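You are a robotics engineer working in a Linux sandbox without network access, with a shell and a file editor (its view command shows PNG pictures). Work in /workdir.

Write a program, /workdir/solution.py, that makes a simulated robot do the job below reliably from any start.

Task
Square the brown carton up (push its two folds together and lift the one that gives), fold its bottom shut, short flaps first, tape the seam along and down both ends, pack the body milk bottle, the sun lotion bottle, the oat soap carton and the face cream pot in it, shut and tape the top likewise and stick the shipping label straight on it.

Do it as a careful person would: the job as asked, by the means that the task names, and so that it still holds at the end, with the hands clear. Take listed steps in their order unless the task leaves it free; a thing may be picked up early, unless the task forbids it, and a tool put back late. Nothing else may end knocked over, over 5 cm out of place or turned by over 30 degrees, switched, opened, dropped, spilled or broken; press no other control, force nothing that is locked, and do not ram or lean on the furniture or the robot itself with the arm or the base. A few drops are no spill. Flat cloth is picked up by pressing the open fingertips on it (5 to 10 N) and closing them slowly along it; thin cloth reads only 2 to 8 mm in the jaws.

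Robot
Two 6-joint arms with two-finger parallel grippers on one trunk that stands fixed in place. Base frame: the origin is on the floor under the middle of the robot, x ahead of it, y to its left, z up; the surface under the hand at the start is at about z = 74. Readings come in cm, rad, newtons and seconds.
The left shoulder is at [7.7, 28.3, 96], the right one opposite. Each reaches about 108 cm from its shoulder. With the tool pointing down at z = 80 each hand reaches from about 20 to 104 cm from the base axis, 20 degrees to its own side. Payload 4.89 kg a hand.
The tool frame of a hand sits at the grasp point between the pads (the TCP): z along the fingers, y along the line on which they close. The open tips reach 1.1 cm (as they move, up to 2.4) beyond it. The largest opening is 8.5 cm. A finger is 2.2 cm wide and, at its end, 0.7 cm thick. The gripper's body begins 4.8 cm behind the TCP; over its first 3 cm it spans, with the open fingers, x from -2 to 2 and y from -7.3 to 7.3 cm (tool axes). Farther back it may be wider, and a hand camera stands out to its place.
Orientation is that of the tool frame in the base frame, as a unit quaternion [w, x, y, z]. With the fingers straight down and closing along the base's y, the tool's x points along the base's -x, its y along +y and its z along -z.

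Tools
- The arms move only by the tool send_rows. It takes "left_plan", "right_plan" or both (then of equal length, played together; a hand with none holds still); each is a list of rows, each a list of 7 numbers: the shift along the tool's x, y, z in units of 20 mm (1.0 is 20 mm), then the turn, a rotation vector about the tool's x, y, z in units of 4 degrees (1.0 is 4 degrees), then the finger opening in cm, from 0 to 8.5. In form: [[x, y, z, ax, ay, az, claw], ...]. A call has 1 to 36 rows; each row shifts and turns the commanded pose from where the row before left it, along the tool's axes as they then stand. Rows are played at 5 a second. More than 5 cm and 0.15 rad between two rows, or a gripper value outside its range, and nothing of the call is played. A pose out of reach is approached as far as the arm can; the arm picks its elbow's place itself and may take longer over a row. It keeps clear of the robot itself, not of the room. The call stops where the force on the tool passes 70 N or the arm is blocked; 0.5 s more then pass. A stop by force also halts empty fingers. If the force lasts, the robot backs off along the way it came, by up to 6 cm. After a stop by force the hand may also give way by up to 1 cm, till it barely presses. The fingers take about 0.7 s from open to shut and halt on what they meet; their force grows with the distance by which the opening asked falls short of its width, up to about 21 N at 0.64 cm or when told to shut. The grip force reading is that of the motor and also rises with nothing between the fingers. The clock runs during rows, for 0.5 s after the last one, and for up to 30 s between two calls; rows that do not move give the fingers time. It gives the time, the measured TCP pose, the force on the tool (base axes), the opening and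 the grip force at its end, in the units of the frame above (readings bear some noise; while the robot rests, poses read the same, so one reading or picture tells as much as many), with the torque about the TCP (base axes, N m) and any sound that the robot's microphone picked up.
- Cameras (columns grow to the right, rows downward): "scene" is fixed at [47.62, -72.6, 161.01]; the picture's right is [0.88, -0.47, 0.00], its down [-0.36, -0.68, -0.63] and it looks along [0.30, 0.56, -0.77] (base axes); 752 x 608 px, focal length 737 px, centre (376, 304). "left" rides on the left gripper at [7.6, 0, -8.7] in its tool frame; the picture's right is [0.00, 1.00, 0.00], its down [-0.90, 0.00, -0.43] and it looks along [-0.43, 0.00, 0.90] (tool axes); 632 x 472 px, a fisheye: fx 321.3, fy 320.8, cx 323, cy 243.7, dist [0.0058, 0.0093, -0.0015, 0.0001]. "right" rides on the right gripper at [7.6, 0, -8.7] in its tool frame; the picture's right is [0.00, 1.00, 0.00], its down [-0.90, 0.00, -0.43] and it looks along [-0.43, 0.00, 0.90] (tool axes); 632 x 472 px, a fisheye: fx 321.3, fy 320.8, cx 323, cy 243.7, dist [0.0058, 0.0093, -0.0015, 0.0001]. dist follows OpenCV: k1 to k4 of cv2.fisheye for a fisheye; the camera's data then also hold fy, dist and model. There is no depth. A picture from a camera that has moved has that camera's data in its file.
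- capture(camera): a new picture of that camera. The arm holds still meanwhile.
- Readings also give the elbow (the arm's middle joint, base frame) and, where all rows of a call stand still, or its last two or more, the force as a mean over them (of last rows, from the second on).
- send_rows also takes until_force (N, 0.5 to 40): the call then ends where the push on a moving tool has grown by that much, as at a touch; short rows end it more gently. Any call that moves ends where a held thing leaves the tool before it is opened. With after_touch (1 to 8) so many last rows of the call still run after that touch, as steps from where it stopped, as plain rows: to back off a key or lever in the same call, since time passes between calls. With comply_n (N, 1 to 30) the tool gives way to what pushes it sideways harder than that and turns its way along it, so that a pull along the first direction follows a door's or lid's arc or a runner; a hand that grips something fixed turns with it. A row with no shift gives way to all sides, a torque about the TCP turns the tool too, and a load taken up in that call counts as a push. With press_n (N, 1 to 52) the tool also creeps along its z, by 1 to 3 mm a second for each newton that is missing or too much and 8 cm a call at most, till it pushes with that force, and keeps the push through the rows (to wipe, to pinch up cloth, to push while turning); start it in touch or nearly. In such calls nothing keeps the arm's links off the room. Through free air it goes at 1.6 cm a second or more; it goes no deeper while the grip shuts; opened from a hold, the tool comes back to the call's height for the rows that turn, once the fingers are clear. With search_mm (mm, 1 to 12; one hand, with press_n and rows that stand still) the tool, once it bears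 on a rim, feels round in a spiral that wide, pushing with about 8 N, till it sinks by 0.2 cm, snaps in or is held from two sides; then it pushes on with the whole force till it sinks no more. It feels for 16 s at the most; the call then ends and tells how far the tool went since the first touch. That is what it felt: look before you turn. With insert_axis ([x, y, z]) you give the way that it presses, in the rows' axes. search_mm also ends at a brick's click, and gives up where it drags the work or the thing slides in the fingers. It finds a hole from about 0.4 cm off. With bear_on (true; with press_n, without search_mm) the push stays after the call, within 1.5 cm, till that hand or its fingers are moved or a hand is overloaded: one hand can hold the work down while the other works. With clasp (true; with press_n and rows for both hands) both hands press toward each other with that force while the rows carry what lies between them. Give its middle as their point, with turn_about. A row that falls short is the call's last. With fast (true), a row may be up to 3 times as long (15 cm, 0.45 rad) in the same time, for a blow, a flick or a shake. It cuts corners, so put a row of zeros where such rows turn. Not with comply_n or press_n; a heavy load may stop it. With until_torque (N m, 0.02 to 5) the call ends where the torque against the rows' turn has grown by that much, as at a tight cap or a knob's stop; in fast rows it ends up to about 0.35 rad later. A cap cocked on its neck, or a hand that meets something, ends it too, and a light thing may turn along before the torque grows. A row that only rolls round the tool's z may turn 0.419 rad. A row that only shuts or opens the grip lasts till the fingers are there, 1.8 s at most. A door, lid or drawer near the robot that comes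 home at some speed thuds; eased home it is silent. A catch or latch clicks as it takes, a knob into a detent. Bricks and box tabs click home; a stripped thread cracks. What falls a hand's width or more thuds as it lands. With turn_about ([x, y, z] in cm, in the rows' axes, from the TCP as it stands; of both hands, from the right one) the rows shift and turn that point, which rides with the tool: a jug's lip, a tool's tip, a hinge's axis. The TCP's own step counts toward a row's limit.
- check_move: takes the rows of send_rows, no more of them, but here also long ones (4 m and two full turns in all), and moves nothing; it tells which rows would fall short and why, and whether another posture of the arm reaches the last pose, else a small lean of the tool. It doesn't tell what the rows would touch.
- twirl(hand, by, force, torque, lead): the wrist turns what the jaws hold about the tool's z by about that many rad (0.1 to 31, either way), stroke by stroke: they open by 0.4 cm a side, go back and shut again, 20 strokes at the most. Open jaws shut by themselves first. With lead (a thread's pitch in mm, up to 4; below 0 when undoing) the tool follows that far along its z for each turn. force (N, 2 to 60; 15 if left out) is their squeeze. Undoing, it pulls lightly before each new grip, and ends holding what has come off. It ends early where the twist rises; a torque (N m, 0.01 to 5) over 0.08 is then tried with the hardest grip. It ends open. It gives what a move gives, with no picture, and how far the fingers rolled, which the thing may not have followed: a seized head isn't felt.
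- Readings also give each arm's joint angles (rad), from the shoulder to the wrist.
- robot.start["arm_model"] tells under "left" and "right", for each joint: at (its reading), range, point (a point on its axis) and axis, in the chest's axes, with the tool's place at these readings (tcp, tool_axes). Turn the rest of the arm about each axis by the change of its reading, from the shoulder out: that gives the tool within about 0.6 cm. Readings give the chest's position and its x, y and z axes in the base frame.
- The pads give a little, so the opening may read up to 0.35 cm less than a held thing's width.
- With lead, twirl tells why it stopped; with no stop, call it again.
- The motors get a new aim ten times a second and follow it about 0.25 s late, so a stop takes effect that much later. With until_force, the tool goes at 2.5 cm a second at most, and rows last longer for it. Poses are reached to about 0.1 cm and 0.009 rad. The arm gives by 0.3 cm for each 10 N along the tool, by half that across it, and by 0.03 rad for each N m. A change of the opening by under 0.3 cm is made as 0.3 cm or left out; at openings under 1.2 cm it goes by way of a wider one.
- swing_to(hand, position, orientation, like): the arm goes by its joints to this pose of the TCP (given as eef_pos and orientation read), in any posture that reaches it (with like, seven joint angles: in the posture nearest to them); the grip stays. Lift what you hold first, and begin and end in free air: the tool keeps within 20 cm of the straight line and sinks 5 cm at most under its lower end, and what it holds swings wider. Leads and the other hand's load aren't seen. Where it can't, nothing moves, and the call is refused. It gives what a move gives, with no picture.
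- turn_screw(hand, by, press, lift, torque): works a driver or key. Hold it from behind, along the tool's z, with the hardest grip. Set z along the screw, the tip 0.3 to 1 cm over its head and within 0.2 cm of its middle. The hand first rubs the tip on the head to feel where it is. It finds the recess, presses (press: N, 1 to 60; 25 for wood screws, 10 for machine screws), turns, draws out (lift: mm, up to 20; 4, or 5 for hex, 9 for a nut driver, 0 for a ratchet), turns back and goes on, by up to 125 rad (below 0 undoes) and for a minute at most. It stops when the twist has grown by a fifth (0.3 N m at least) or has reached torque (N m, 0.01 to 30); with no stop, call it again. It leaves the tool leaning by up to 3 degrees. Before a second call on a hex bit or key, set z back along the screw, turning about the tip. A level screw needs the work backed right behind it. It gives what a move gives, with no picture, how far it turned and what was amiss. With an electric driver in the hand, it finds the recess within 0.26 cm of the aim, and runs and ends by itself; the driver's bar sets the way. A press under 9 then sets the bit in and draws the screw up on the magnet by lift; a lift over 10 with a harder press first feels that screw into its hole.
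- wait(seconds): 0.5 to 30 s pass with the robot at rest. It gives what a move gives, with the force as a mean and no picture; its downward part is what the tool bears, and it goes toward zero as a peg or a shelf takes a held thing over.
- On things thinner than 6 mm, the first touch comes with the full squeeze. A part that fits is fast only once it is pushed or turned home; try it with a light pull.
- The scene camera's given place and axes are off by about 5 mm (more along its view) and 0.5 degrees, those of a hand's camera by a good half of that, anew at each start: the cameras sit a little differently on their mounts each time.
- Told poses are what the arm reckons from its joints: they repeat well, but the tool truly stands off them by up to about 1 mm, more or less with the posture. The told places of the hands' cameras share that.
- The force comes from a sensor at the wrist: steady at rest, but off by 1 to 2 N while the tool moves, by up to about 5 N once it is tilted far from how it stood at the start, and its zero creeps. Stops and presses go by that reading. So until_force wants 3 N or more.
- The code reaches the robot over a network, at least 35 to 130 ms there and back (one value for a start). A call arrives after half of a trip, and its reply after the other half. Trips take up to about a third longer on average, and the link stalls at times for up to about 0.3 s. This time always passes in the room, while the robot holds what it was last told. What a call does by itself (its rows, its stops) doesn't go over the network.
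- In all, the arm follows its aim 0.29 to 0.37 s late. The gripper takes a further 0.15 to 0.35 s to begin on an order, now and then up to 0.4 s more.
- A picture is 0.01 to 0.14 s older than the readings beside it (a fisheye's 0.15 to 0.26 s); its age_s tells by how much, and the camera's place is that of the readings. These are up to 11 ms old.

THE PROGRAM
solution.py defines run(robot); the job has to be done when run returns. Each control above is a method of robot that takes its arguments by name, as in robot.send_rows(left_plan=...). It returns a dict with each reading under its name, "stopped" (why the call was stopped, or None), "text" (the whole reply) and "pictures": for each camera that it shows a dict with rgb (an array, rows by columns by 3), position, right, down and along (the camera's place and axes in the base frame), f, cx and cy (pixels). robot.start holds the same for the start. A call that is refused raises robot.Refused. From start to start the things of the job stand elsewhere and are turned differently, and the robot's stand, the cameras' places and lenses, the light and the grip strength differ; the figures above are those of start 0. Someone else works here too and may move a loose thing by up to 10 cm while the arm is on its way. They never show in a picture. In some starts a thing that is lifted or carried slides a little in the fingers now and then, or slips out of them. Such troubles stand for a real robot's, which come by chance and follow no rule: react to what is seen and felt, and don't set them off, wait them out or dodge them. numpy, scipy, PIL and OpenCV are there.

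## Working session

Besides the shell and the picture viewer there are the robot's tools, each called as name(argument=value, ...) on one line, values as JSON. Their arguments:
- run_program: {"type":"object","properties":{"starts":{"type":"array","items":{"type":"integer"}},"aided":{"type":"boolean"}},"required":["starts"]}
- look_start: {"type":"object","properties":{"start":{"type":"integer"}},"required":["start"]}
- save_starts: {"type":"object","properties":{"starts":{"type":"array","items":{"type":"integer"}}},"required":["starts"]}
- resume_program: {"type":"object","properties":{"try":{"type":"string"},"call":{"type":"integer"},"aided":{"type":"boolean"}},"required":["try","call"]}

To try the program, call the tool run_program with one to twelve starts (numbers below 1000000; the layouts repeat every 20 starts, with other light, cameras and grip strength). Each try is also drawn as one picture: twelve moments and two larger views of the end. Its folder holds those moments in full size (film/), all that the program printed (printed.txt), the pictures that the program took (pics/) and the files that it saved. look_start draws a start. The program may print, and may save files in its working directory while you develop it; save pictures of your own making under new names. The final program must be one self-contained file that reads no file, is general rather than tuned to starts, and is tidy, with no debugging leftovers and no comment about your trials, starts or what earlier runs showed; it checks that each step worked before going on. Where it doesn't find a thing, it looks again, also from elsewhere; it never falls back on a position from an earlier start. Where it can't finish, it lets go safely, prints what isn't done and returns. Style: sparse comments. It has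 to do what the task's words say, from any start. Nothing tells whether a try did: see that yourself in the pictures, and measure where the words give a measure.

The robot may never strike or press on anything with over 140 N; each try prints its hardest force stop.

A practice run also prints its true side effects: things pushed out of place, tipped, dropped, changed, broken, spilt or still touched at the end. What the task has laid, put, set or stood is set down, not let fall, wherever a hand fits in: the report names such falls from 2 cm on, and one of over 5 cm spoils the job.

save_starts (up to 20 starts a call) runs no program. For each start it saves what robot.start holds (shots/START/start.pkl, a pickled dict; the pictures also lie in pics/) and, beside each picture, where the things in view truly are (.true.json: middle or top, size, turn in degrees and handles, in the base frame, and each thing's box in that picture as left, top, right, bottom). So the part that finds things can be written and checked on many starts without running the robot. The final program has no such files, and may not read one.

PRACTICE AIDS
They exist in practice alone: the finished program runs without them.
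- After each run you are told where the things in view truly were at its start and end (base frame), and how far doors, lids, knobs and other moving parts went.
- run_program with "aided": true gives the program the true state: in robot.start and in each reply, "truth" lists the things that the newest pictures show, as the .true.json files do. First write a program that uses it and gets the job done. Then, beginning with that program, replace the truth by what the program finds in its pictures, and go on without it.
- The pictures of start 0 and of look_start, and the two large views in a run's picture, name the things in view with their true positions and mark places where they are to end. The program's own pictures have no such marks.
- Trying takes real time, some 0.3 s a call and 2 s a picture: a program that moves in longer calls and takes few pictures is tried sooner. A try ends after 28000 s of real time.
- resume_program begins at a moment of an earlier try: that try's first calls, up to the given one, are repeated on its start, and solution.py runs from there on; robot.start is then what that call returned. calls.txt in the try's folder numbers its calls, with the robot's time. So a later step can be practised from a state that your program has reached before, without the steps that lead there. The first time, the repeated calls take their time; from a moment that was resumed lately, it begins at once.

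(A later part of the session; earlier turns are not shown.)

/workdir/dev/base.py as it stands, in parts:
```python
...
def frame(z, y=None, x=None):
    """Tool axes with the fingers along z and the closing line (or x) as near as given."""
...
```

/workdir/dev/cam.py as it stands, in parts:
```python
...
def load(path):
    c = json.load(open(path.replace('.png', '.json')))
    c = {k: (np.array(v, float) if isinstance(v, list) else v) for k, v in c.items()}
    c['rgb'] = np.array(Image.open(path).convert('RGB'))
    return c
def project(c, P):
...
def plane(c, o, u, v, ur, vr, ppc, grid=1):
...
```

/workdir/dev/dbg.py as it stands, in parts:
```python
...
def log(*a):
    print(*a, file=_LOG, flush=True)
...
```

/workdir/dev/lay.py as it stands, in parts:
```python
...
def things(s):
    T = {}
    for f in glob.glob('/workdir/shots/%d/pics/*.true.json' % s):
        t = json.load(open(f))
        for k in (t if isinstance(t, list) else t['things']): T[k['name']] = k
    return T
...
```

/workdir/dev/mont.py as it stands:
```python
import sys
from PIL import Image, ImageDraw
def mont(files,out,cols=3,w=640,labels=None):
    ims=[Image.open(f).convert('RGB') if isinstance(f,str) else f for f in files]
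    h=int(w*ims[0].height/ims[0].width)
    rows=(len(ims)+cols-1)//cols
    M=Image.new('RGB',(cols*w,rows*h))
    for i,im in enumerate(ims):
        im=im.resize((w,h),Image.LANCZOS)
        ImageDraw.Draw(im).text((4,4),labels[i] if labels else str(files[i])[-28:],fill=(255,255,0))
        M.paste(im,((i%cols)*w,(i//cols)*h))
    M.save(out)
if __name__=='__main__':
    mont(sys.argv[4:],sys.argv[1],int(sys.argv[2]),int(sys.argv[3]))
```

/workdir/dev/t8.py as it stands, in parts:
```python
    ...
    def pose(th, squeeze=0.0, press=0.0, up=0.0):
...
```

View /workdir/view/a.png

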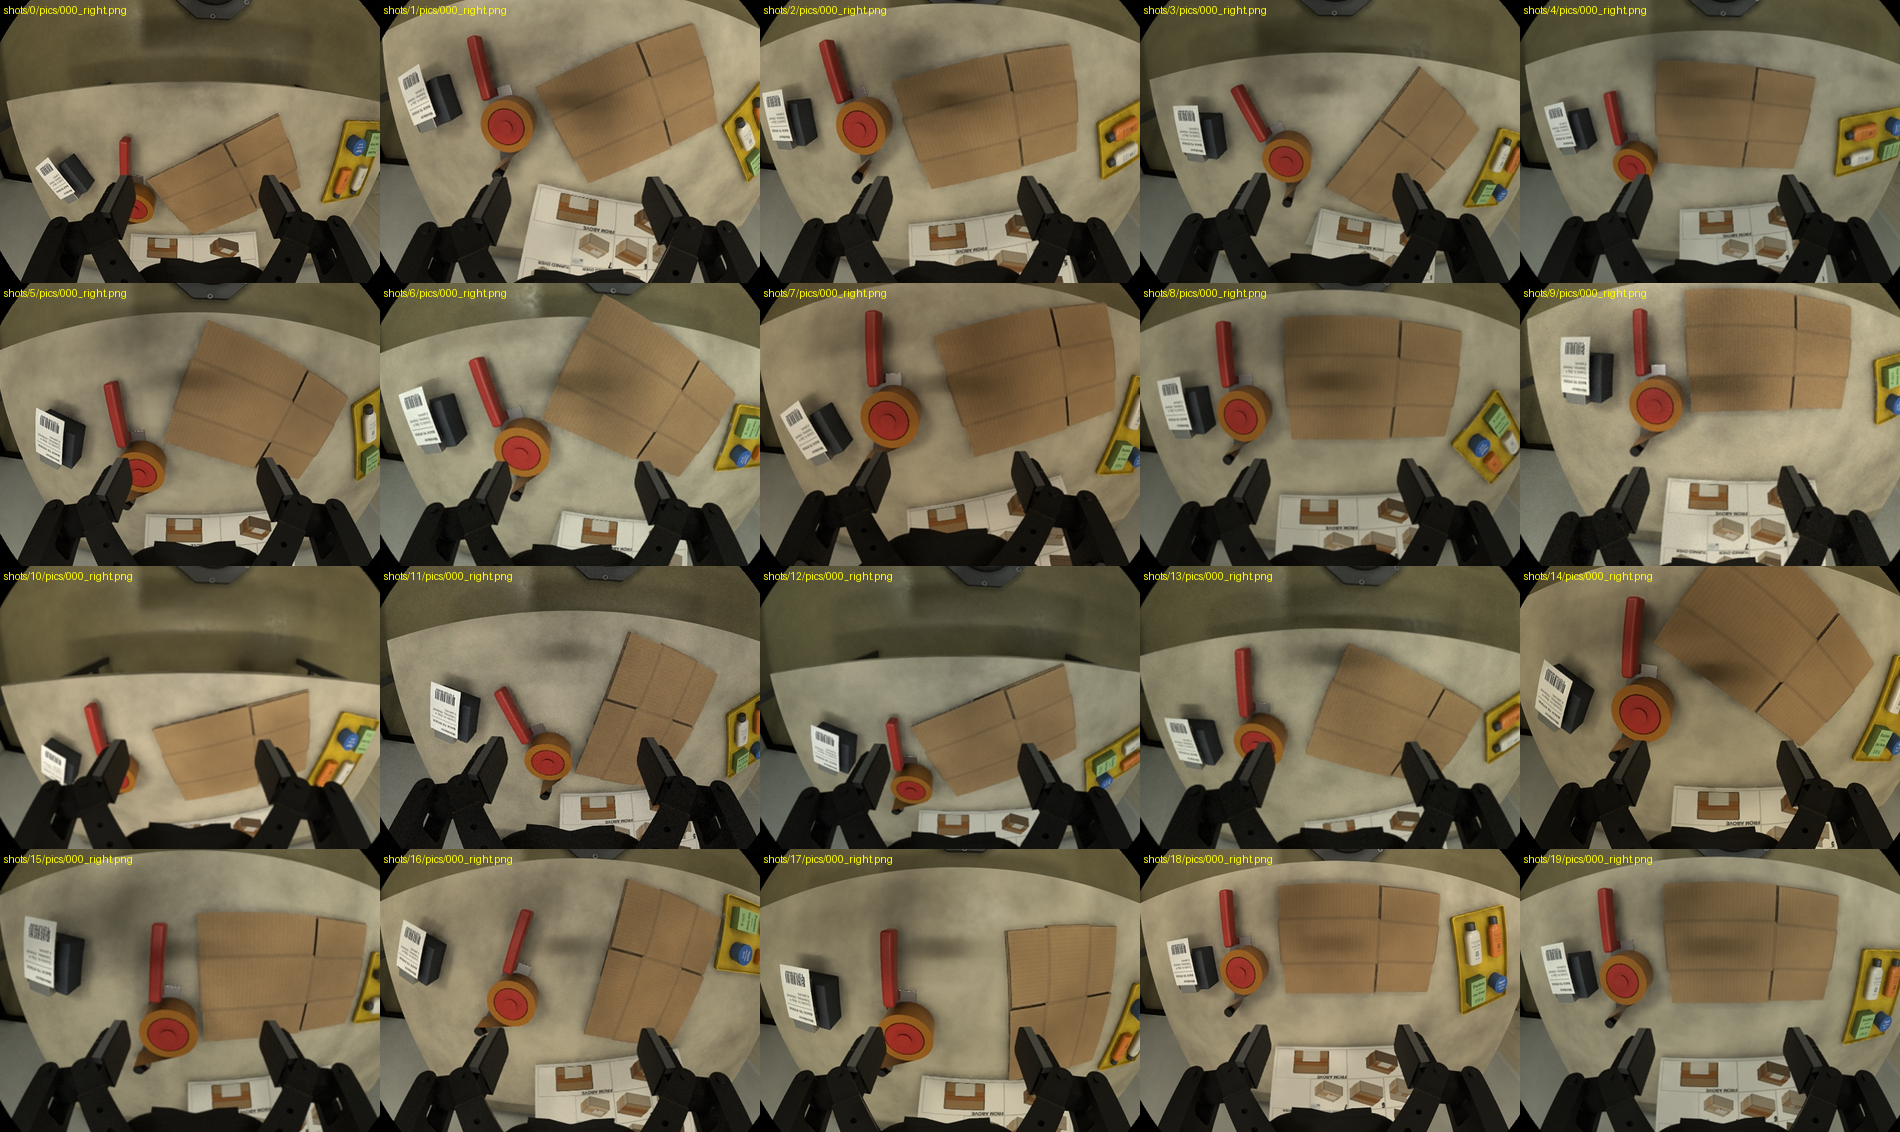

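View /workdir/view/b.png

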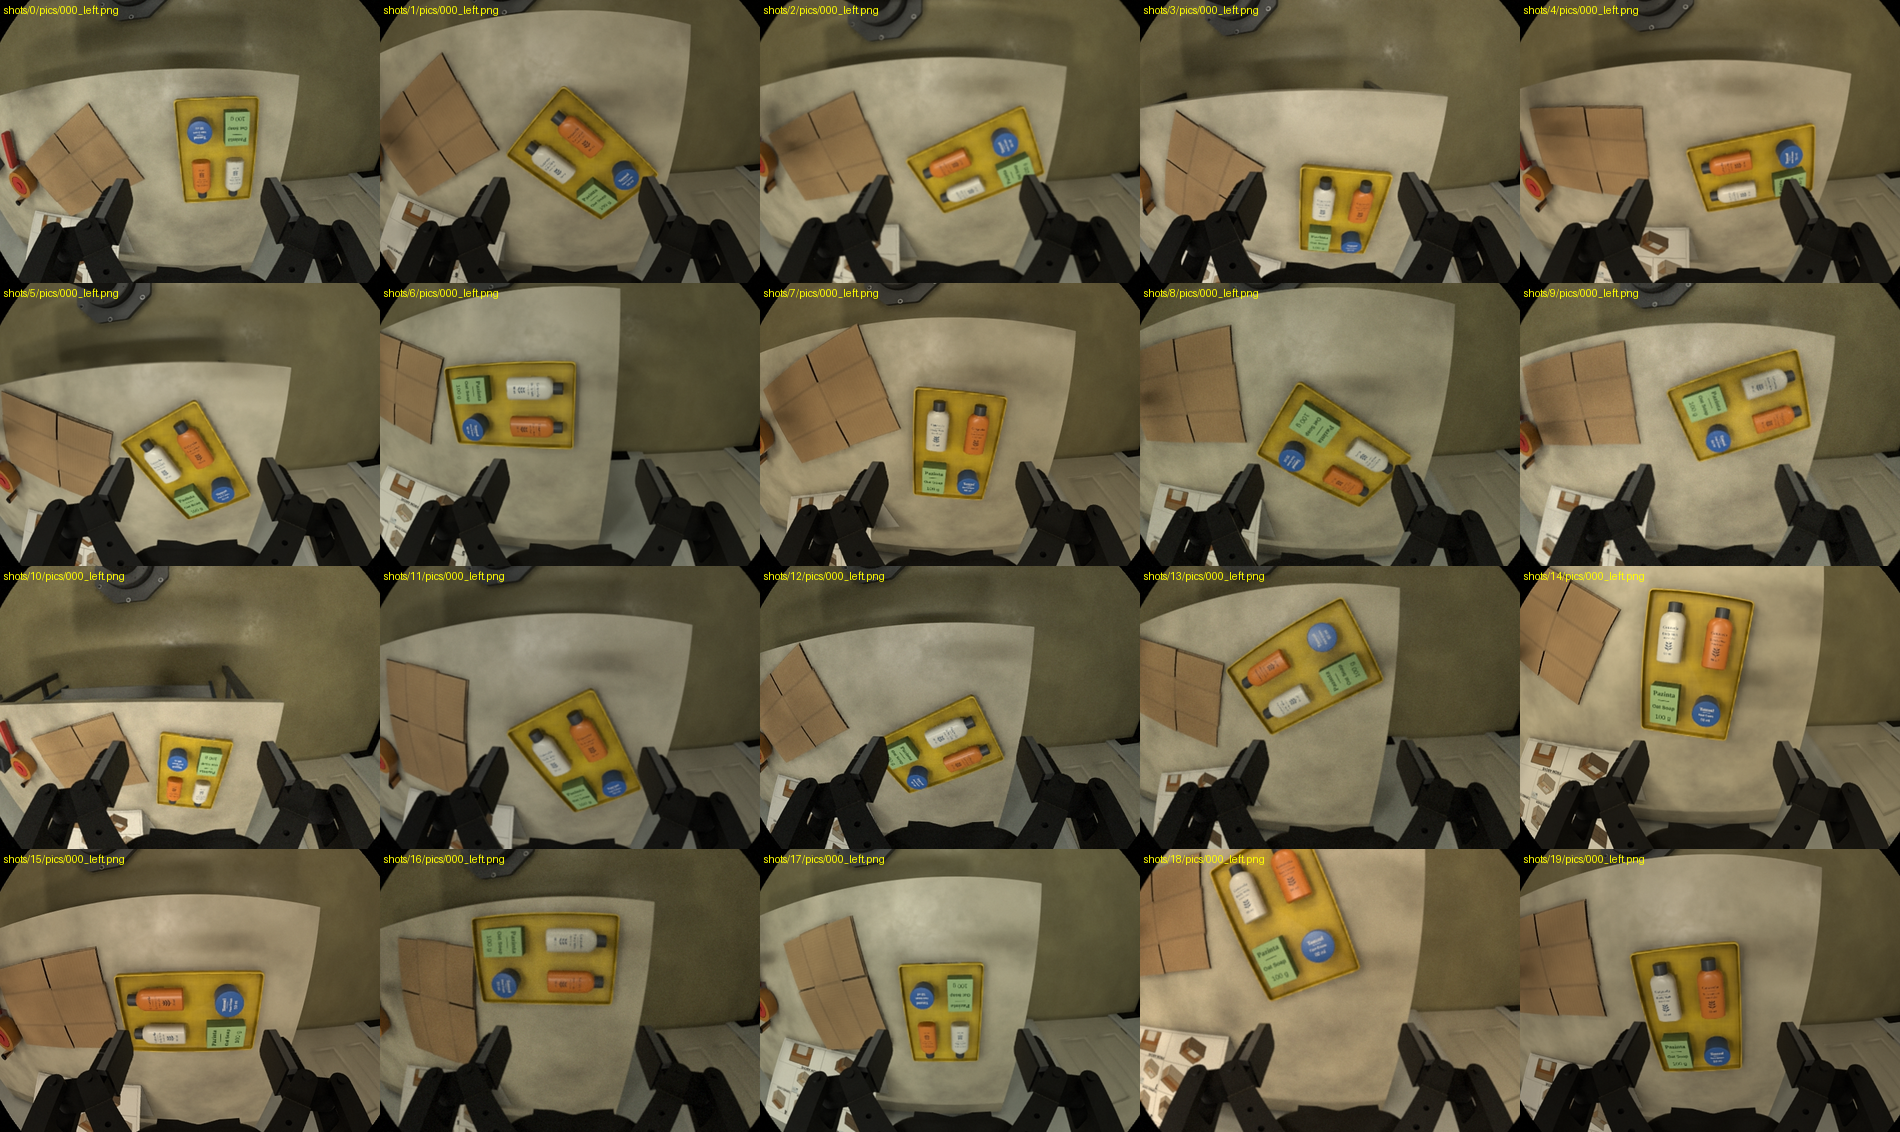

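```bash
cd /workdir; cut -c1-150 runs/027_start8/log.txt | sed 's/W[r]*8.*//' | tail -32; ls runs/017_start8/pics/*.png runs/027_start8/pics/*.png | tr '\n' ' '; python3 dev/mont.py view/a.png 3 632 $(ls runs/017_start8/pics/*.png | tail -3) $(ls runs/027_start8/pics/*.png | tail -3)
```

```text
376 outside: l(67.8 16.1 87.9) F(-0.2 -0.1 -0.1) g5.0 r(56.1 -16.8 87.9) F(0.0 0.0 -0.5) g5.0 
378 under: l(66.3 11.9 88.6) F(3.3 2.3 3.6) g5.0 r(57.6 -12.6 88.5) F(-1.3 -3.0 1.1) g5.0 
380 under: l(65.0 8.0 90.8) F(0.7 3.5 -0.2) g5.0 r(59.0 -8.6 90.8) F(-0.6 -3.5 -1.2) g5.0 
382 long 20: l(64.6 7.0 91.0) F(1.4 3.4 0.2) g5.0 r(59.3 -7.8 91.1) F(-0.2 -2.0 -1.0) g5.0 
383 long 50: l(63.8 4.5 89.8) F(1.7 2.6 4.5) g5.0 r(60.2 -5.3 89.6) F(-0.9 -3.4 1.3) g5.0 
385 long 80: l(63.3 3.2 87.9) F(1.4 -0.2 8.9) g5.0 r(60.6 -4.0 87.6) F(-0.4 -3.1 3.4) g5.0 
386 long 97: l(63.2 2.9 86.9) F(-0.7 -2.6 12.5) g5.0 r(60.7 -3.9 86.8) F(-2.2 -5.3 10.2) g5.0 
393 held: l(63.2 2.9 86.8) F(-1.8 -1.6 12.0) g5.0 r(60.7 -3.9 86.8) F(-2.0 -5.1 10.1) g5.0 
397 long off: l(65.1 8.5 92.2) F(-0.5 -0.5 -0.4) g5.0 r(58.8 -9.2 92.3) F(0.6 0.5 -1.0) g5.0 
[61.3  -2.14 74.  ]
403 above: l(53.4 0.7 91.5) F(1.7 1.1 0.7) g8.5 r(50.3 -30.9 84.9) F(0.2 -0.7 -0.1) g5.0 
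405 hold: l(53.1 0.7 86.8) F(2.2 1.1 9.0) g6.9 r(50.3 -30.9 84.8) F(0.4 -0.6 -0.4) g5.0 
406 hold: l(53.2 0.7 86.3) F(-0.4 2.7 15.5) g7.0 r(50.3 -30.9 84.9) F(-0.1 -0.7 -0.1) g5.0 
409 grip: r(50.3 -30.9 76.9) F(0.4 -0.8 0.4) T[0.19, 0.03, 0.0] g2.2 
413 lift: r(50.2 -31.0 98.8) F(0.0 -0.4 -4.8) T[-0.05, 0.29, 0.01] g2.2 
420 ready: l(53.2 0.7 86.3) F(-0.3 2.3 15.5) T[-0.1, 0.12, -0.1] g7.0 r(78.5 -8.2 108.7) F(1.2 0.4 -4.8) T[0.02, 0.07, 0.1] g2.2 
6.315911113462531 [-20.76   3.48  -0.21]
422 near (-14.5, -6, 0) Fd -0.2 Fn 0.2 Fz 0.2:  
424 press (-11.0, -6, 0) Fd -5.8 Fn 0.1 Fz 0.7:  
428 up (-11.0, -0.3, 12) Fd -5.6 Fn 0.3 Fz 0.5:  
430 corner (-10.5, 1.1, 15) Fd -0.9 Fn -0.3 Fz 2.7:  
434 top (-4, 0.9, 20) Fd -1.1 Fn -0.3 Fz 7.5:  
442 pin: l(64.5 4.2 86.8) F(-2.0 0.5 7.8) g5.0 
449 top (10.5, 0.5, 55) Fd -1.3 Fn -0.5 Fz 5.7:  
452 corner (13.6, -1.5, 60) Fd -0.3 Fn -0.3 Fz 0.2:  
454 in (11.9, -1.5, 60) Fd 5.1 Fn -1.1 Fz 0.3:  
456 down (11.9, -6, 60) Fd 3.9 Fn -0.8 Fz 0.8:  
460 off (16, 8, 30) Fd 0.2 Fn -0.5 Fz -0.2:  
463 away: l(64.6 4.3 86.8) F(0.6 0.6 6.8) g5.0 r(49.0 -24.4 117.3) F(1.0 0.3 -5.0) g2.2 
473 gun down: r(50.5 -31.3 77.2) F(1.2 -0.9 -1.0) g2.2 
{'name': 'label feeder', 'centre': [58.8, -44.0, 77.7], 'size': [11.0, 11.0, 7.5], 'yaw': -90.0, 'tilt': 0, 'foot_top_z': [74.0, 81.5]}
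{'name': 'shipping label', 'centre': [56.3, -44.0, 81.5], 'size': [7.6, 11.4, 0.0], 'yaw': -90.0, 'tilt': 0, 'foot_top_z': [81.4, 81.6]}
runs/017_start8/pics/081_left.png runs/017_start8/pics/091_left.png runs/017_start8/pics/092_right.png runs/017_start8/pics/093_scene.png runs/027_start8/pics/207_left.png runs/027_start8/pics/230_left.png runs/027_start8/pics/231_scene.png 
```

View /workdir/view/a.png

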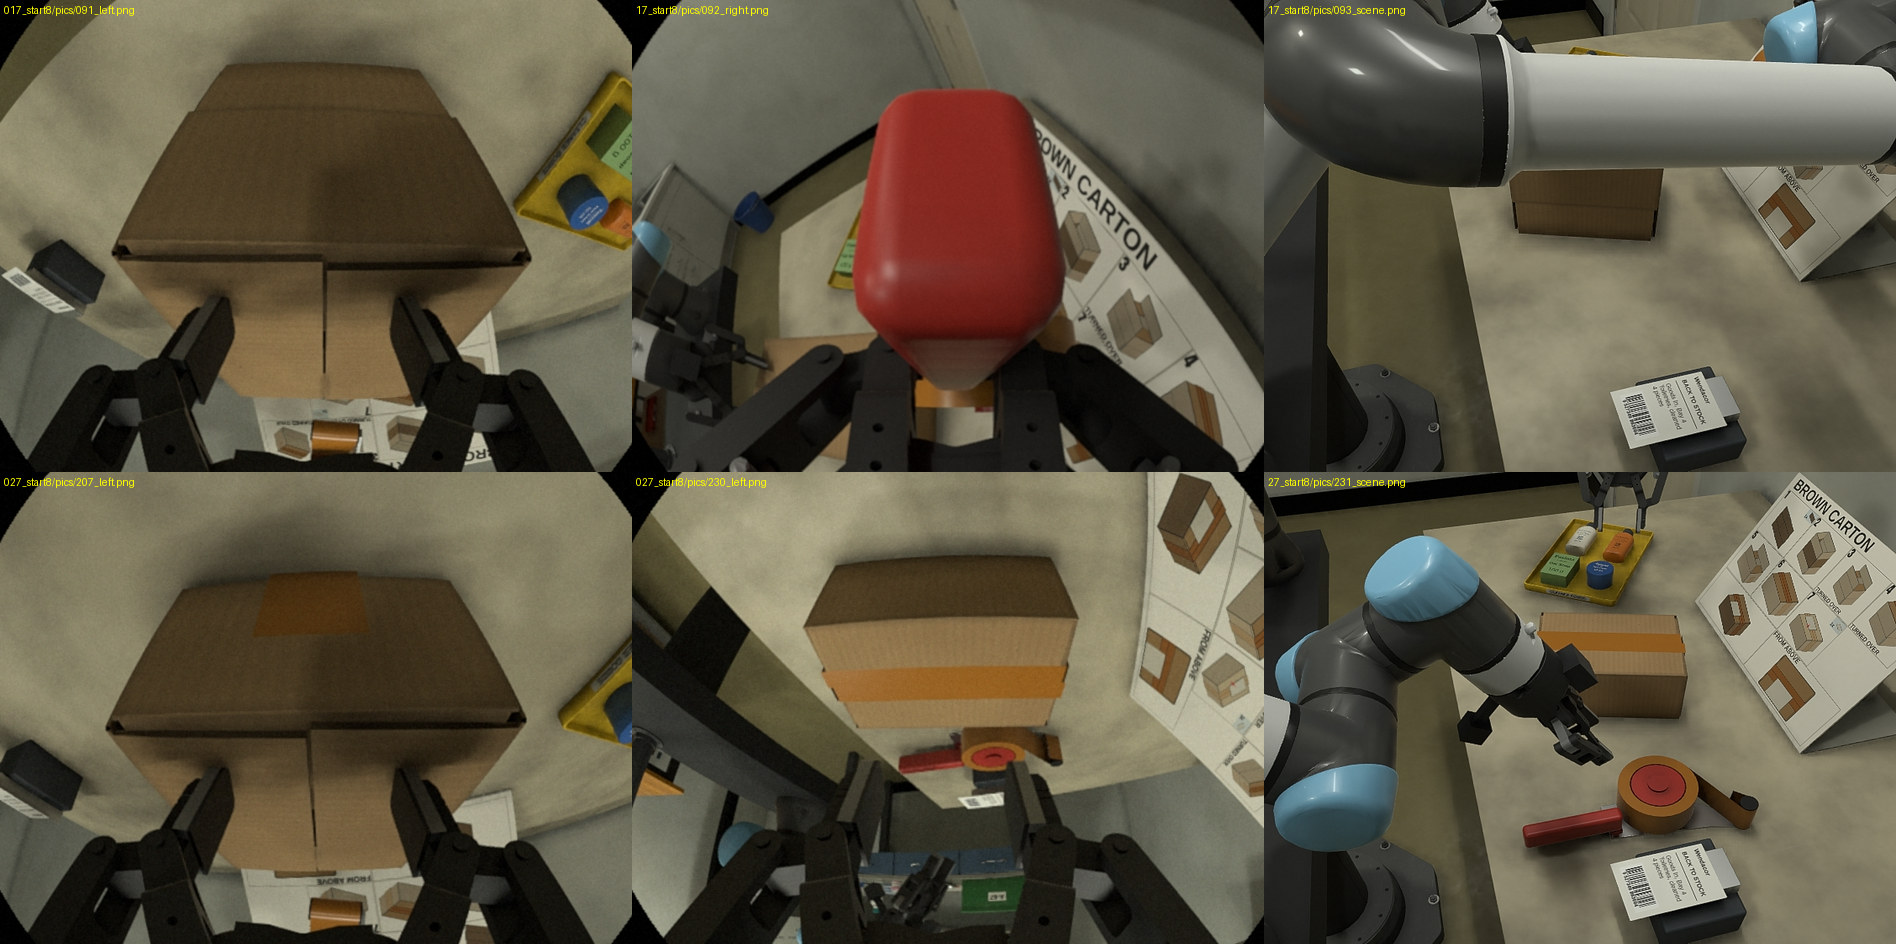

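```bash
cd /workdir; python3 - <<'E'
import sys; sys.path.insert(0,'dev')
import pickle, numpy as np, cv2, math
from lay import things
from cam import *
np.set_printoptions(precision=2, suppress=True, linewidth=200)
st=pickle.load(open('shots/0/start.pkl','rb')); print(st.keys()); print({k:(v if k!='rgb' else v.shape) for k,v in st['pictures']['left'].items()})
for k,t in things(0).items(): print({a:b for a,b in t.items() if a!='box'})
S={}
for s in range(20):
    T=things(s)
    for h in ('left','right'):
        c=load('shots/%d/pics/000_%s.png'%(s,h)); im=cv2.GaussianBlur(c['rgb'].astype(np.float32),(0,0),1.0)+2
        F=np.dstack([np.log(im[...,1]),np.log(im[...,0]/im[...,1]),np.log(im[...,2]/im[...,1])])
        m=(im[...,1]>90)&(abs(F[...,1]-.07)<.15)&(abs(F[...,2]+.2)<.2)
        t0=np.median(F[m],0); S.setdefault('table',[]).append(t0)
        def samp(name,P):
            uv=project(c,np.array(P,float)).round().astype(int).reshape(-1,2); ok=(uv[:,0]>40)&(uv[:,0]<590)&(uv[:,1]>5)&(uv[:,1]<280)
            if ok.mean()>.6: S.setdefault(name,[]).append(np.median(F[uv[ok,1],uv[ok,0]],0)-t0)
        def loc(t,pts):
            a=math.radians(t['yaw']); R=np.array([[math.cos(a),-math.sin(a),0],[math.sin(a),math.cos(a),0],[0,0,1]]); return np.array(t['centre'])+np.array(pts)@R.T
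        g=lambda a,b,z,o=(0,0):[(o[0]+x,o[1]+y,z) for x in np.linspace(-a,a,5) for y in np.linspace(-b,b,5)]
        if 'brown carton' in T: samp('carton',loc(T['brown carton'],g(8,8,.6,(7,0))))
        if 'yellow kit tray' in T: samp('tray',loc(T['yellow kit tray'],g(12,.5,-.5)))
        for n,z in (('body milk bottle',1.3),('sun lotion bottle',1.3),('oat soap carton',1.5),('face cream pot',2)):
            if n in T: samp(n,loc(T[n],g(1.6,1.6,z)))
        if 'shipping label' in T: samp('label',loc(T['shipping label'],g(3.4,5.3,0)))
        if 'red tape gun' in T:
            t=T['red tape gun']; samp('handle',loc(t,g(4,.4,1.4,(-9.4,-1.75)))); samp('hub',loc(t,g(1.8,1.8,2.6,(3.4,.7)))); samp('roll',loc(t,[(3.4+4.6*math.cos(a),.7+4.6*math.sin(a),2.5) for a in range(12)]))
        samp('floor',[(x,y,0) for x in (-5,0,5) for y in (-60,60,70,-70)])
for k,v in S.items():
    v=np.array(v); print('%-18s'%k,len(v),v.min(0),np.median(v,0),v.max(0))
E
```

```text
dict_keys(['stopped', 'text', 'clock', 'left_eef_pos', 'left_orientation', 'left_contact_force', 'left_ft_torque', 'left_finger_gap', 'left_grip_force', 'left_joint angles', 'left_elbow', 'right_eef_pos', 'right_orientation', 'right_contact_force', 'right_ft_torque', 'right_finger_gap', 'right_grip_force', 'right_joint angles', 'right_elbow', 'chest position', 'chest axes', 'pictures', 'arm_model'])
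{'position': array([ 50.15,  34.97, 116.97]), 'right': array([-0.,  1., -0.]), 'down': array([0.9 , 0.  , 0.43]), 'along': array([ 0.43,  0.  , -0.9 ]), 'f': 321.3, 'cx': 323.0, 'cy': 243.7, 'fy': 320.8, 'dist': array([ 0.01,  0.01, -0.  ,  0.  ]), 'model': 'fisheye', 'age_s': 0.217, 'rgb': (472, 632, 3)}
{'name': 'brown carton', 'centre': [74.5, 5.7, 74.2], 'size': [22.0, 10.1, 0.4], 'yaw': -61.0, 'tilt': 0, 'foot_top_z': [74.0, 74.3]}
{'name': 'body milk bottle', 'centre': [78.8, 45.1, 75.7], 'size': [4.6, 2.6, 11.1], 'yaw': -87.0, 'tilt': 90, 'foot_top_z': [74.4, 77.0]}
{'name': 'brown carton inside', 'top': [70.6, 3.5, 81.8], 'size': [20.8, 13.8], 'yaw': -61.0}
{'name': 'sun lotion bottle', 'centre': [79.3, 36.7, 75.7], 'size': [4.6, 2.6, 11.1], 'yaw': -87.0, 'tilt': 90, 'foot_top_z': [74.4, 77.0]}
{'name': 'oat soap carton', 'centre': [64.8, 44.4, 75.9], 'size': [5.5, 8.0, 3.0], 'yaw': -87.0, 'tilt': 0, 'foot_top_z': [74.4, 77.4]}
{'name': 'face cream pot', 'centre': [65.2, 36.0, 76.4], 'size': [5.4, 5.4, 4.0], 'yaw': -87.0, 'tilt': 0, 'foot_top_z': [74.4, 78.4]}
{'name': 'shipping label', 'centre': [73.2, -47.4, 81.5], 'size': [7.6, 11.4, 0.0], 'yaw': -62.0, 'tilt': 0, 'foot_top_z': [81.4, 81.6]}
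{'name': 'brown carton front bottom flap', 'centre': [66.8, 1.3, 74.2], 'handles': [[62.4, 2.9, 74.2]], 'moves': 'turns', 'axis': [-0.49, 0.87, 0.0], 'pivot': [70.1, 3.2, 74.2], 'now': 0.0, 'shut_open': [90.0, 0.0]}
{'name': 'brown carton left bottom flap', 'centre': [65.4, 4.6, 74.8], 'handles': [[64.0, 1.0, 74.9]], 'moves': 'turns', 'axis': [0.49, -0.87, 0.03], 'pivot': [68.7, 6.4, 74.8], 'now': 0.0, 'shut_open': [90.0, 0.0]}
{'name': 'brown carton back bottom flap', 'centre': [74.1, -11.8, 75.1], 'handles': [[73.3, -16.3, 75.1]], 'moves': 'turns', 'axis': [0.49, -0.87, 0.0], 'pivot': [77.4, -9.9, 75.1], 'now': 0.0, 'shut_open': [90.0, 0.0]}
{'name': 'yellow kit tray', 'centre': [72.5, 40.6, 74.9], 'size': [19.0, 29.0, 1.8], 'yaw': -87.0, 'tilt': 0, 'foot_top_z': [74.0, 75.8]}
{'name': 'brown carton right bottom flap', 'centre': [76.2, -14.6, 74.4], 'handles': [[72.4, -14.0, 74.4]], 'moves': 'turns', 'axis': [-0.49, 0.87, -0.03], 'pivot': [79.5, -12.8, 74.4], 'now': -0.0, 'shut_open': [90.0, 0.0]}
{'name': 'brown carton left wall', 'centre': [72.8, 8.7, 74.8], 'moves': 'turns', 'axis': [-0.87, -0.49, 0.0], 'pivot': [76.5, 2.2, 74.9], 'now': 2.0, 'shut_open': [90.0, 0.0]}
{'name': 'brown carton back wall', 'centre': [81.9, -7.4, 75.1], 'moves': 'turns', 'axis': [-0.87, -0.49, 0.0], 'pivot': [87.2, -17.0, 74.9], 'now': 178.0, 'shut_open': [90.0, 0.0]}
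{'name': 'brown carton right wall', 'centre': [83.6, -10.5, 74.4], 'moves': 'turns', 'axis': [-0.87, -0.49, 0.0], 'pivot': [79.9, -3.9, 74.3], 'now': 2.0, 'shut_open': [90.0, 0.0]}
{'name': 'red tape gun', 'centre': [79.0, -26.9, 76.9], 'size': [30.7, 12.5, 5.8], 'yaw': -9.0, 'tilt': 0, 'foot_top_z': [74.0, 79.8], 'handles': [[69.5, -27.0, 76.9]]}
table              40 [ 4.77  0.03 -0.28] [ 4.9   0.06 -0.22] [ 5.04  0.12 -0.18]
tray               7 [-0.01  0.11 -0.88] [ 0.04  0.11 -0.68] [ 0.11  0.12 -0.64]
oat soap carton    10 [ 0.09 -0.25 -0.24] [ 0.17 -0.23 -0.2 ] [ 0.23 -0.22 -0.19]
face cream pot     11 [-0.41 -0.51  0.41] [-0.33 -0.4   0.59] [-0.05 -0.18  0.65]
carton             22 [-0.31  0.15 -0.2 ] [-0.25  0.16 -0.19] [-0.06  0.17 -0.17]
body milk bottle   11 [ 0.06 -0.04  0.08] [ 0.27 -0.04  0.1 ] [ 0.37 -0.03  0.11]
sun lotion bottle  12 [-0.41  0.42 -0.66] [-0.26  0.46 -0.54] [-0.12  0.5  -0.4 ]
label              15 [ 0.12 -0.05  0.12] [ 0.33 -0.05  0.13] [ 0.5  -0.04  0.14]
handle             16 [-1.16  0.81  0.  ] [-0.97  0.93  0.04] [-0.79  0.99  0.07]
hub                10 [-1.08  0.97 -0.  ] [-1.02  1.04  0.01] [-0.98  1.07  0.04]
roll               9 [-0.5   0.37 -0.81] [-0.39  0.39 -0.75] [-0.34  0.39 -0.62]
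floor              3 [-0.45  0.02 -0.2 ] [-0.3   0.02 -0.18] [-0.15  0.03 -0.17]
```

```bash
mkdir -p /workdir/src; cd /workdir; cat > dev/v1.py <<'E'
import sys; sys.path.insert(0,'dev')
import pickle, numpy as np, cv2, math
from lay import things
from cam import *
# finger close-ups and gun close-ups
ims=[]
for s in (0,1,2,3):
    for h in ('left','right'):
        c=load('shots/%d/pics/000_%s.png'%(s,h)); st=pickle.load(open('shots/%d/start.pkl'%s,'rb'))
        p=st['pictures'][h]; print(s,h,p['f'],p['fy'],p['cx'],p['cy'],p['dist'],p['position']-np.array(st[h+'_eef_pos']),p['along'],p['rgb'].shape, st[h+'_finger_gap'])
c=load('shots/1/pics/000_right.png'); t=things(1)['red tape gun']; a=math.radians(t['yaw']); u=np.array([math.cos(a),math.sin(a),0]); v=np.array([-u[1],u[0],0]); o=np.array(t['centre'])+13.95*u-5.2*v
A=plane(c,[o[0],o[1],79.4],u,v,(-32,4),(-4,14),26,2)
c=load('shots/7/pics/000_right.png'); t=things(7)['red tape gun']; a=math.radians(t['yaw']); u=np.array([math.cos(a),math.sin(a),0]); v=np.array([-u[1],u[0],0]); o=np.array(t['centre'])+13.95*u-5.2*v
B=plane(c,[o[0],o[1],79.4],u,v,(-32,4),(-4,14),26,2)
C=cv2.resize(load('shots/17/pics/000_left.png')['rgb'][260:460,100:560],None,fx=2.03,fy=2.03,interpolation=cv2.INTER_CUBIC)
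C=np.pad(C,((0,0),(0,A.shape[1]-C.shape[1]),(0,0)))
Image.fromarray(np.vstack([A,B,(255*(C/255)**.6).astype(np.uint8)])).save('view/a.png')
E
python3 dev/v1.py
```

```text
0 left 321.3 320.8 323.0 243.7 [ 0.0058  0.0093 -0.0015  0.0001] [-7.6  -0.01  8.59] [ 4.302e-01  3.000e-04 -9.028e-01] (472, 632, 3) 8.51
0 right 321.3 320.8 323.0 243.7 [ 0.0058  0.0093 -0.0015  0.0001] [-7.55 -0.13  8.69] [ 4.280e-01  8.000e-04 -9.038e-01] (472, 632, 3) 8.51
1 left 321.3 320.8 323.0 243.7 [ 0.0058  0.0093 -0.0015  0.0001] [-7.66 -0.03  8.6 ] [ 0.4312  0.0023 -0.9023] (472, 632, 3) 8.53
1 right 321.3 320.8 323.0 243.7 [ 0.0058  0.0093 -0.0015  0.0001] [-7.72  0.13  8.67] [ 0.4325  0.0011 -0.9017] (472, 632, 3) 8.53
2 left 321.3 320.8 323.0 243.7 [ 0.0058  0.0093 -0.0015  0.0001] [-7.67  0.    8.62] [ 4.313e-01 -7.000e-04 -9.022e-01] (472, 632, 3) 8.51
2 right 321.3 320.8 323.0 243.7 [ 0.0058  0.0093 -0.0015  0.0001] [-7.69  0.1   8.63] [ 4.318e-01 -7.000e-04 -9.019e-01] (472, 632, 3) 8.51
3 left 321.3 320.8 323.0 243.7 [ 0.0058  0.0093 -0.0015  0.0001] [-7.58  0.01  8.61] [ 0.4308 -0.0012 -0.9024] (472, 632, 3) 8.51
3 right 321.3 320.8 323.0 243.7 [ 0.0058  0.0093 -0.0015  0.0001] [-7.66 -0.11  8.63] [ 0.4321 -0.0011 -0.9018] (472, 632, 3) 8.51
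```

View /workdir/view/a.png

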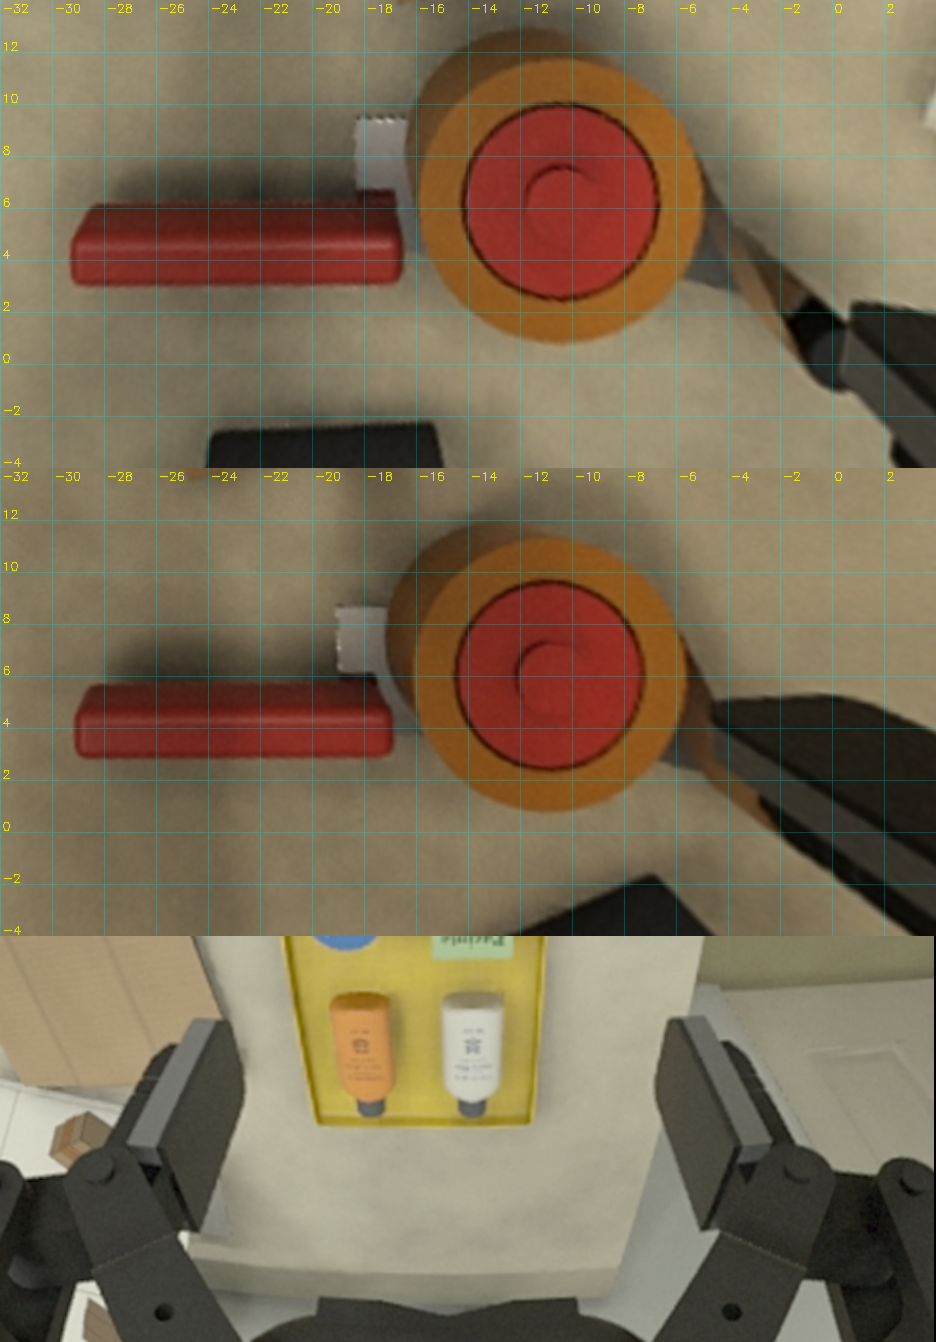

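```bash
cd /workdir; cat > src/a_head.py <<'E'
"""Sets up a flat carton, tapes its bottom, packs it, tapes its top and labels it.

Lengths are in cm and angles in degrees. A pose on the table is (x, y, yaw).
"""
import itertools
import math

import cv2
import numpy as np
from scipy import ndimage, optimize, sparse
from scipy.sparse import csgraph
from scipy.spatial.transform import Rotation

X, Y, Z = np.eye(3)
HANDS = ("left", "right")
TABLE = 74.0
WIDE = 8.5


class Failed(Exception):
    """A step that cannot be finished."""


def vec(*parts):
    return np.array(parts, float)


def norm(v):
    return float(np.linalg.norm(v))


def unit(v):
    return np.asarray(v, float) / norm(v)


def sind(angle):
    return math.sin(math.radians(angle))


def cosd(angle):
    return math.cos(math.radians(angle))


def wrap(angle, period=360.0):
    return (angle + period / 2) % period - period / 2


def heading(yaw):
    return vec(cosd(yaw), sind(yaw), 0)


def bearing(v):
    return math.degrees(math.atan2(v[1], v[0]))


def spot(pose, height=0.0):
    return vec(pose[0], pose[1], TABLE + height)


def turn(axis, angle):
    x, y, z = unit(axis)
    K = np.array([[0, -z, y], [z, 0, -x], [-y, x, 0]])
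    return np.eye(3) + sind(angle) * K + (1 - cosd(angle)) * K @ K


def placed(points, pose):
    """Points of a thing, measured from its spot on the table, in the base frame."""
    return np.asarray(points, float) @ turn(Z, pose[2]).T + spot(pose)


E
cat > dev/v2.py <<'E'
import sys; sys.path.insert(0,'dev')
exec(open('src/a_head.py').read())
import pickle
from lay import things
exec(open('src/c_see.py').read())
np.set_printoptions(precision=2, suppress=True, linewidth=200)
def rot(q): w,x,y,z=q; return Rotation.from_quat([x,y,z,w]).as_matrix()
if __name__=='__main__':
  import time; E=[]
  for s in range(20):
    st=pickle.load(open('shots/%d/start.pkl'%s,'rb'))
    for h in HANDS:
        v=View(st['pictures'][h]); t=time.time(); R=rot(st[h+'_orientation'])
        e=mount_error(v,np.array(st[h+'_eef_pos']),R); E.append(e); print(s,h,e,v.white,'%.2f'%(time.time()-t))
  print(np.mean(E,0),np.std(E,0))
E
cat > src/c_see.py <<'E'
class View:
    """A hand camera's picture, as log brightness, redness and blueness against the table's colour."""

    def __init__(self, picture, shift=np.zeros(3), white=None):
        self.lens = picture
        self.eye = np.array(picture["position"], float) + shift
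        self.axes = np.column_stack([picture[k] for k in ("right", "down", "along")])
        r, g, b = np.log(cv2.GaussianBlur(picture["rgb"].astype(np.float32), (0, 0), 0.7) + 2).transpose(2, 0, 1)
        tone = np.dstack([g, r - g, b - g])
        if white is None:
            pale = tone[(g > np.percentile(g, 60)) & (abs(r - g - 0.07) < 0.2) & (abs(b - g + 0.22) < 0.25)]
            white = np.median(pale, axis=0)
            for _ in range(6):
                white = np.median(pale[np.abs(pale - white)[:, 1:].max(axis=1) < 0.05], axis=0)
        self.white = white
        self.tone = tone - white

    def pixels(self, points, shift=0.0):
        x, y, z = np.moveaxis((points - self.eye - shift) @ self.axes, -1, 0)
        r = np.hypot(x, y) + 1e-9
        angle = np.arctan2(r, z)
        scale = angle * np.polyval([*self.lens["dist"][::-1], 1.0], angle ** 2) / r
        return np.stack([self.lens["cx"] + self.lens["f"] * x * scale,
                         self.lens["cy"] + self.lens["fy"] * y * scale], -1).astype(np.float32)

    def at(self, points):
        """Colours at a grid of points in space; black outside the picture."""
        return cv2.remap(self.tone, self.pixels(points), None, cv2.INTER_LINEAR, borderValue=(-4, 0, 0))


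def best_of(value, start, steps, rounds=2):
    """The nearest maximum of a function."""
    x = np.array(start, float)
    for scale in 0.4 ** np.arange(rounds):
        x = optimize.minimize(lambda p: -value(p), x, method="Nelder-Mead", options=dict(
            initial_simplex=np.vstack([x, x + np.diag(steps) * scale]), xatol=0.02, fatol=1e9, maxfev=70 * len(x))).x
    return x


def mount_error(view, position, axes):
    """How far a hand camera sits from its told place (tool axes), by the outline of the open fingertips."""
    outline = [((1.1, 4.9, 1.12), (1.1, 4.3, 1.12), Z), ((1.0, 4.25, 1.12), (-1.0, 4.25, 1.12), -Y),
               ((-1.1, 4.25, 1.0), (-1.1, 4.25, -1.5), -Y)]
    sides = [np.vstack([(np.linspace(a, b, 12) + out * gap) * (1, s, 1) for a, b, out in outline for s in (1, -1)])
             @ axes.T + position for gap in (0.08, -0.08)]

    def contrast(shifts):
        light = [cv2.remap(view.tone[..., 0], view.pixels(side, (np.atleast_2d(shifts) @ axes.T)[:, None]), None,
                           cv2.INTER_LINEAR) for side in sides]
        return np.tanh(light[0] - light[1]).sum(axis=1)

    tried = np.array(list(itertools.product(np.linspace(-0.8, 0.8, 21), repeat=3)))
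    return best_of(lambda shift: contrast(shift)[0], tried[contrast(tried).argmax()], [0.06] * 3)


E
python3 dev/v2.py
```

```text
0 left [ 0.06 -0.16  0.42] [ 5.02  0.04 -0.2 ] 0.28
0 right [ 0.24 -0.1  -0.03] [ 4.94  0.08 -0.23] 0.23
1 left [-0.1   0.02  0.49] [ 4.89  0.06 -0.23] 0.19
1 right [-0.26 -0.29  0.75] [ 5.03  0.07 -0.22] 0.17
2 left [-0.09 -0.1   0.28] [ 5.    0.06 -0.23] 0.19
2 right [ 0.07 -0.13  0.15] [ 4.97  0.07 -0.23] 0.14
3 left [-0.41  0.16  0.56] [ 5.1   0.07 -0.2 ] 0.17
3 right [ 0.09  0.35 -0.19] [ 4.88  0.04 -0.21] 0.32
4 left [ 0.1  -0.21  0.41] [ 4.99  0.1  -0.25] 0.15
4 right [ 0.14 -0.18  0.13] [ 4.87  0.03 -0.19] 0.25
5 left [ 0.13 -0.18 -0.06] [ 5.05  0.05 -0.2 ] 0.18
5 right [0.21 0.07 0.04] [ 4.93  0.06 -0.21] 0.13
6 left [0.05 0.16 0.15] [ 4.92  0.04 -0.21] 0.12
6 right [0.19 0.06 0.1 ] [ 5.05  0.03 -0.19] 0.15
7 left [0.12 0.24 0.42] [ 4.93  0.09 -0.27] 0.15
7 right [-0.17  0.28 -0.49] [ 4.85  0.1  -0.26] 0.15
8 left [0.24 0.56 0.48] [ 4.93  0.04 -0.24] 0.16
8 right [-0.18  0.16  0.28] [ 4.87  0.05 -0.22] 0.17
9 left [ 0.64  0.   -0.14] [ 5.07  0.06 -0.21] 0.16
9 right [ 0.26 -0.03  0.67] [ 5.08  0.06 -0.21] 0.15
10 left [-0.12  0.07  0.37] [ 5.15  0.07 -0.21] 0.15
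10 right [0.09 0.28 0.08] [ 5.12  0.07 -0.2 ] 0.17
11 left [0.17 0.09 0.68] [ 4.89  0.04 -0.18] 0.17
11 right [-0.45  0.34  0.37] [ 4.94  0.06 -0.19] 0.17
12 left [-0.36  0.1   0.13] [ 4.95  0.04 -0.19] 0.24
12 right [0.09 0.16 0.45] [ 4.94  0.03 -0.18] 0.16
13 left [-0.19  0.14  0.26] [ 4.92  0.06 -0.24] 0.16
13 right [-0.16 -0.39  0.06] [ 4.96  0.04 -0.21] 0.18
14 left [ 0.06  0.22 -0.06] [ 4.99  0.09 -0.27] 0.18
14 right [0.01 0.   0.19] [ 4.88  0.09 -0.29] 0.15
15 left [ 0.29 -0.21  0.42] [ 4.95  0.1  -0.24] 0.19
15 right [-0.28  0.1   0.34] [ 4.94  0.05 -0.21] 0.18
16 left [0.21 0.06 0.02] [ 4.77  0.06 -0.25] 0.27
16 right [-0.08  0.22  0.61] [ 4.94  0.07 -0.23] 0.19
17 left [ 0.5   0.13 -0.07] [ 5.01  0.03 -0.21] 0.18
17 right [-0.08  0.16  0.52] [ 4.97  0.06 -0.24] 0.18
18 left [ 0.04 -0.08 -0.04] [ 5.    0.12 -0.27] 0.33
18 right [ 0.08  0.08 -0.05] [ 4.98  0.08 -0.24] 0.20
19 left [-0.16  0.16  0.24] [ 4.9   0.08 -0.24] 0.24
19 right [-0.09 -0.26  0.58] [ 4.95  0.04 -0.21] 0.18
[0.02 0.05 0.24] [0.22 0.2  0.27]
```

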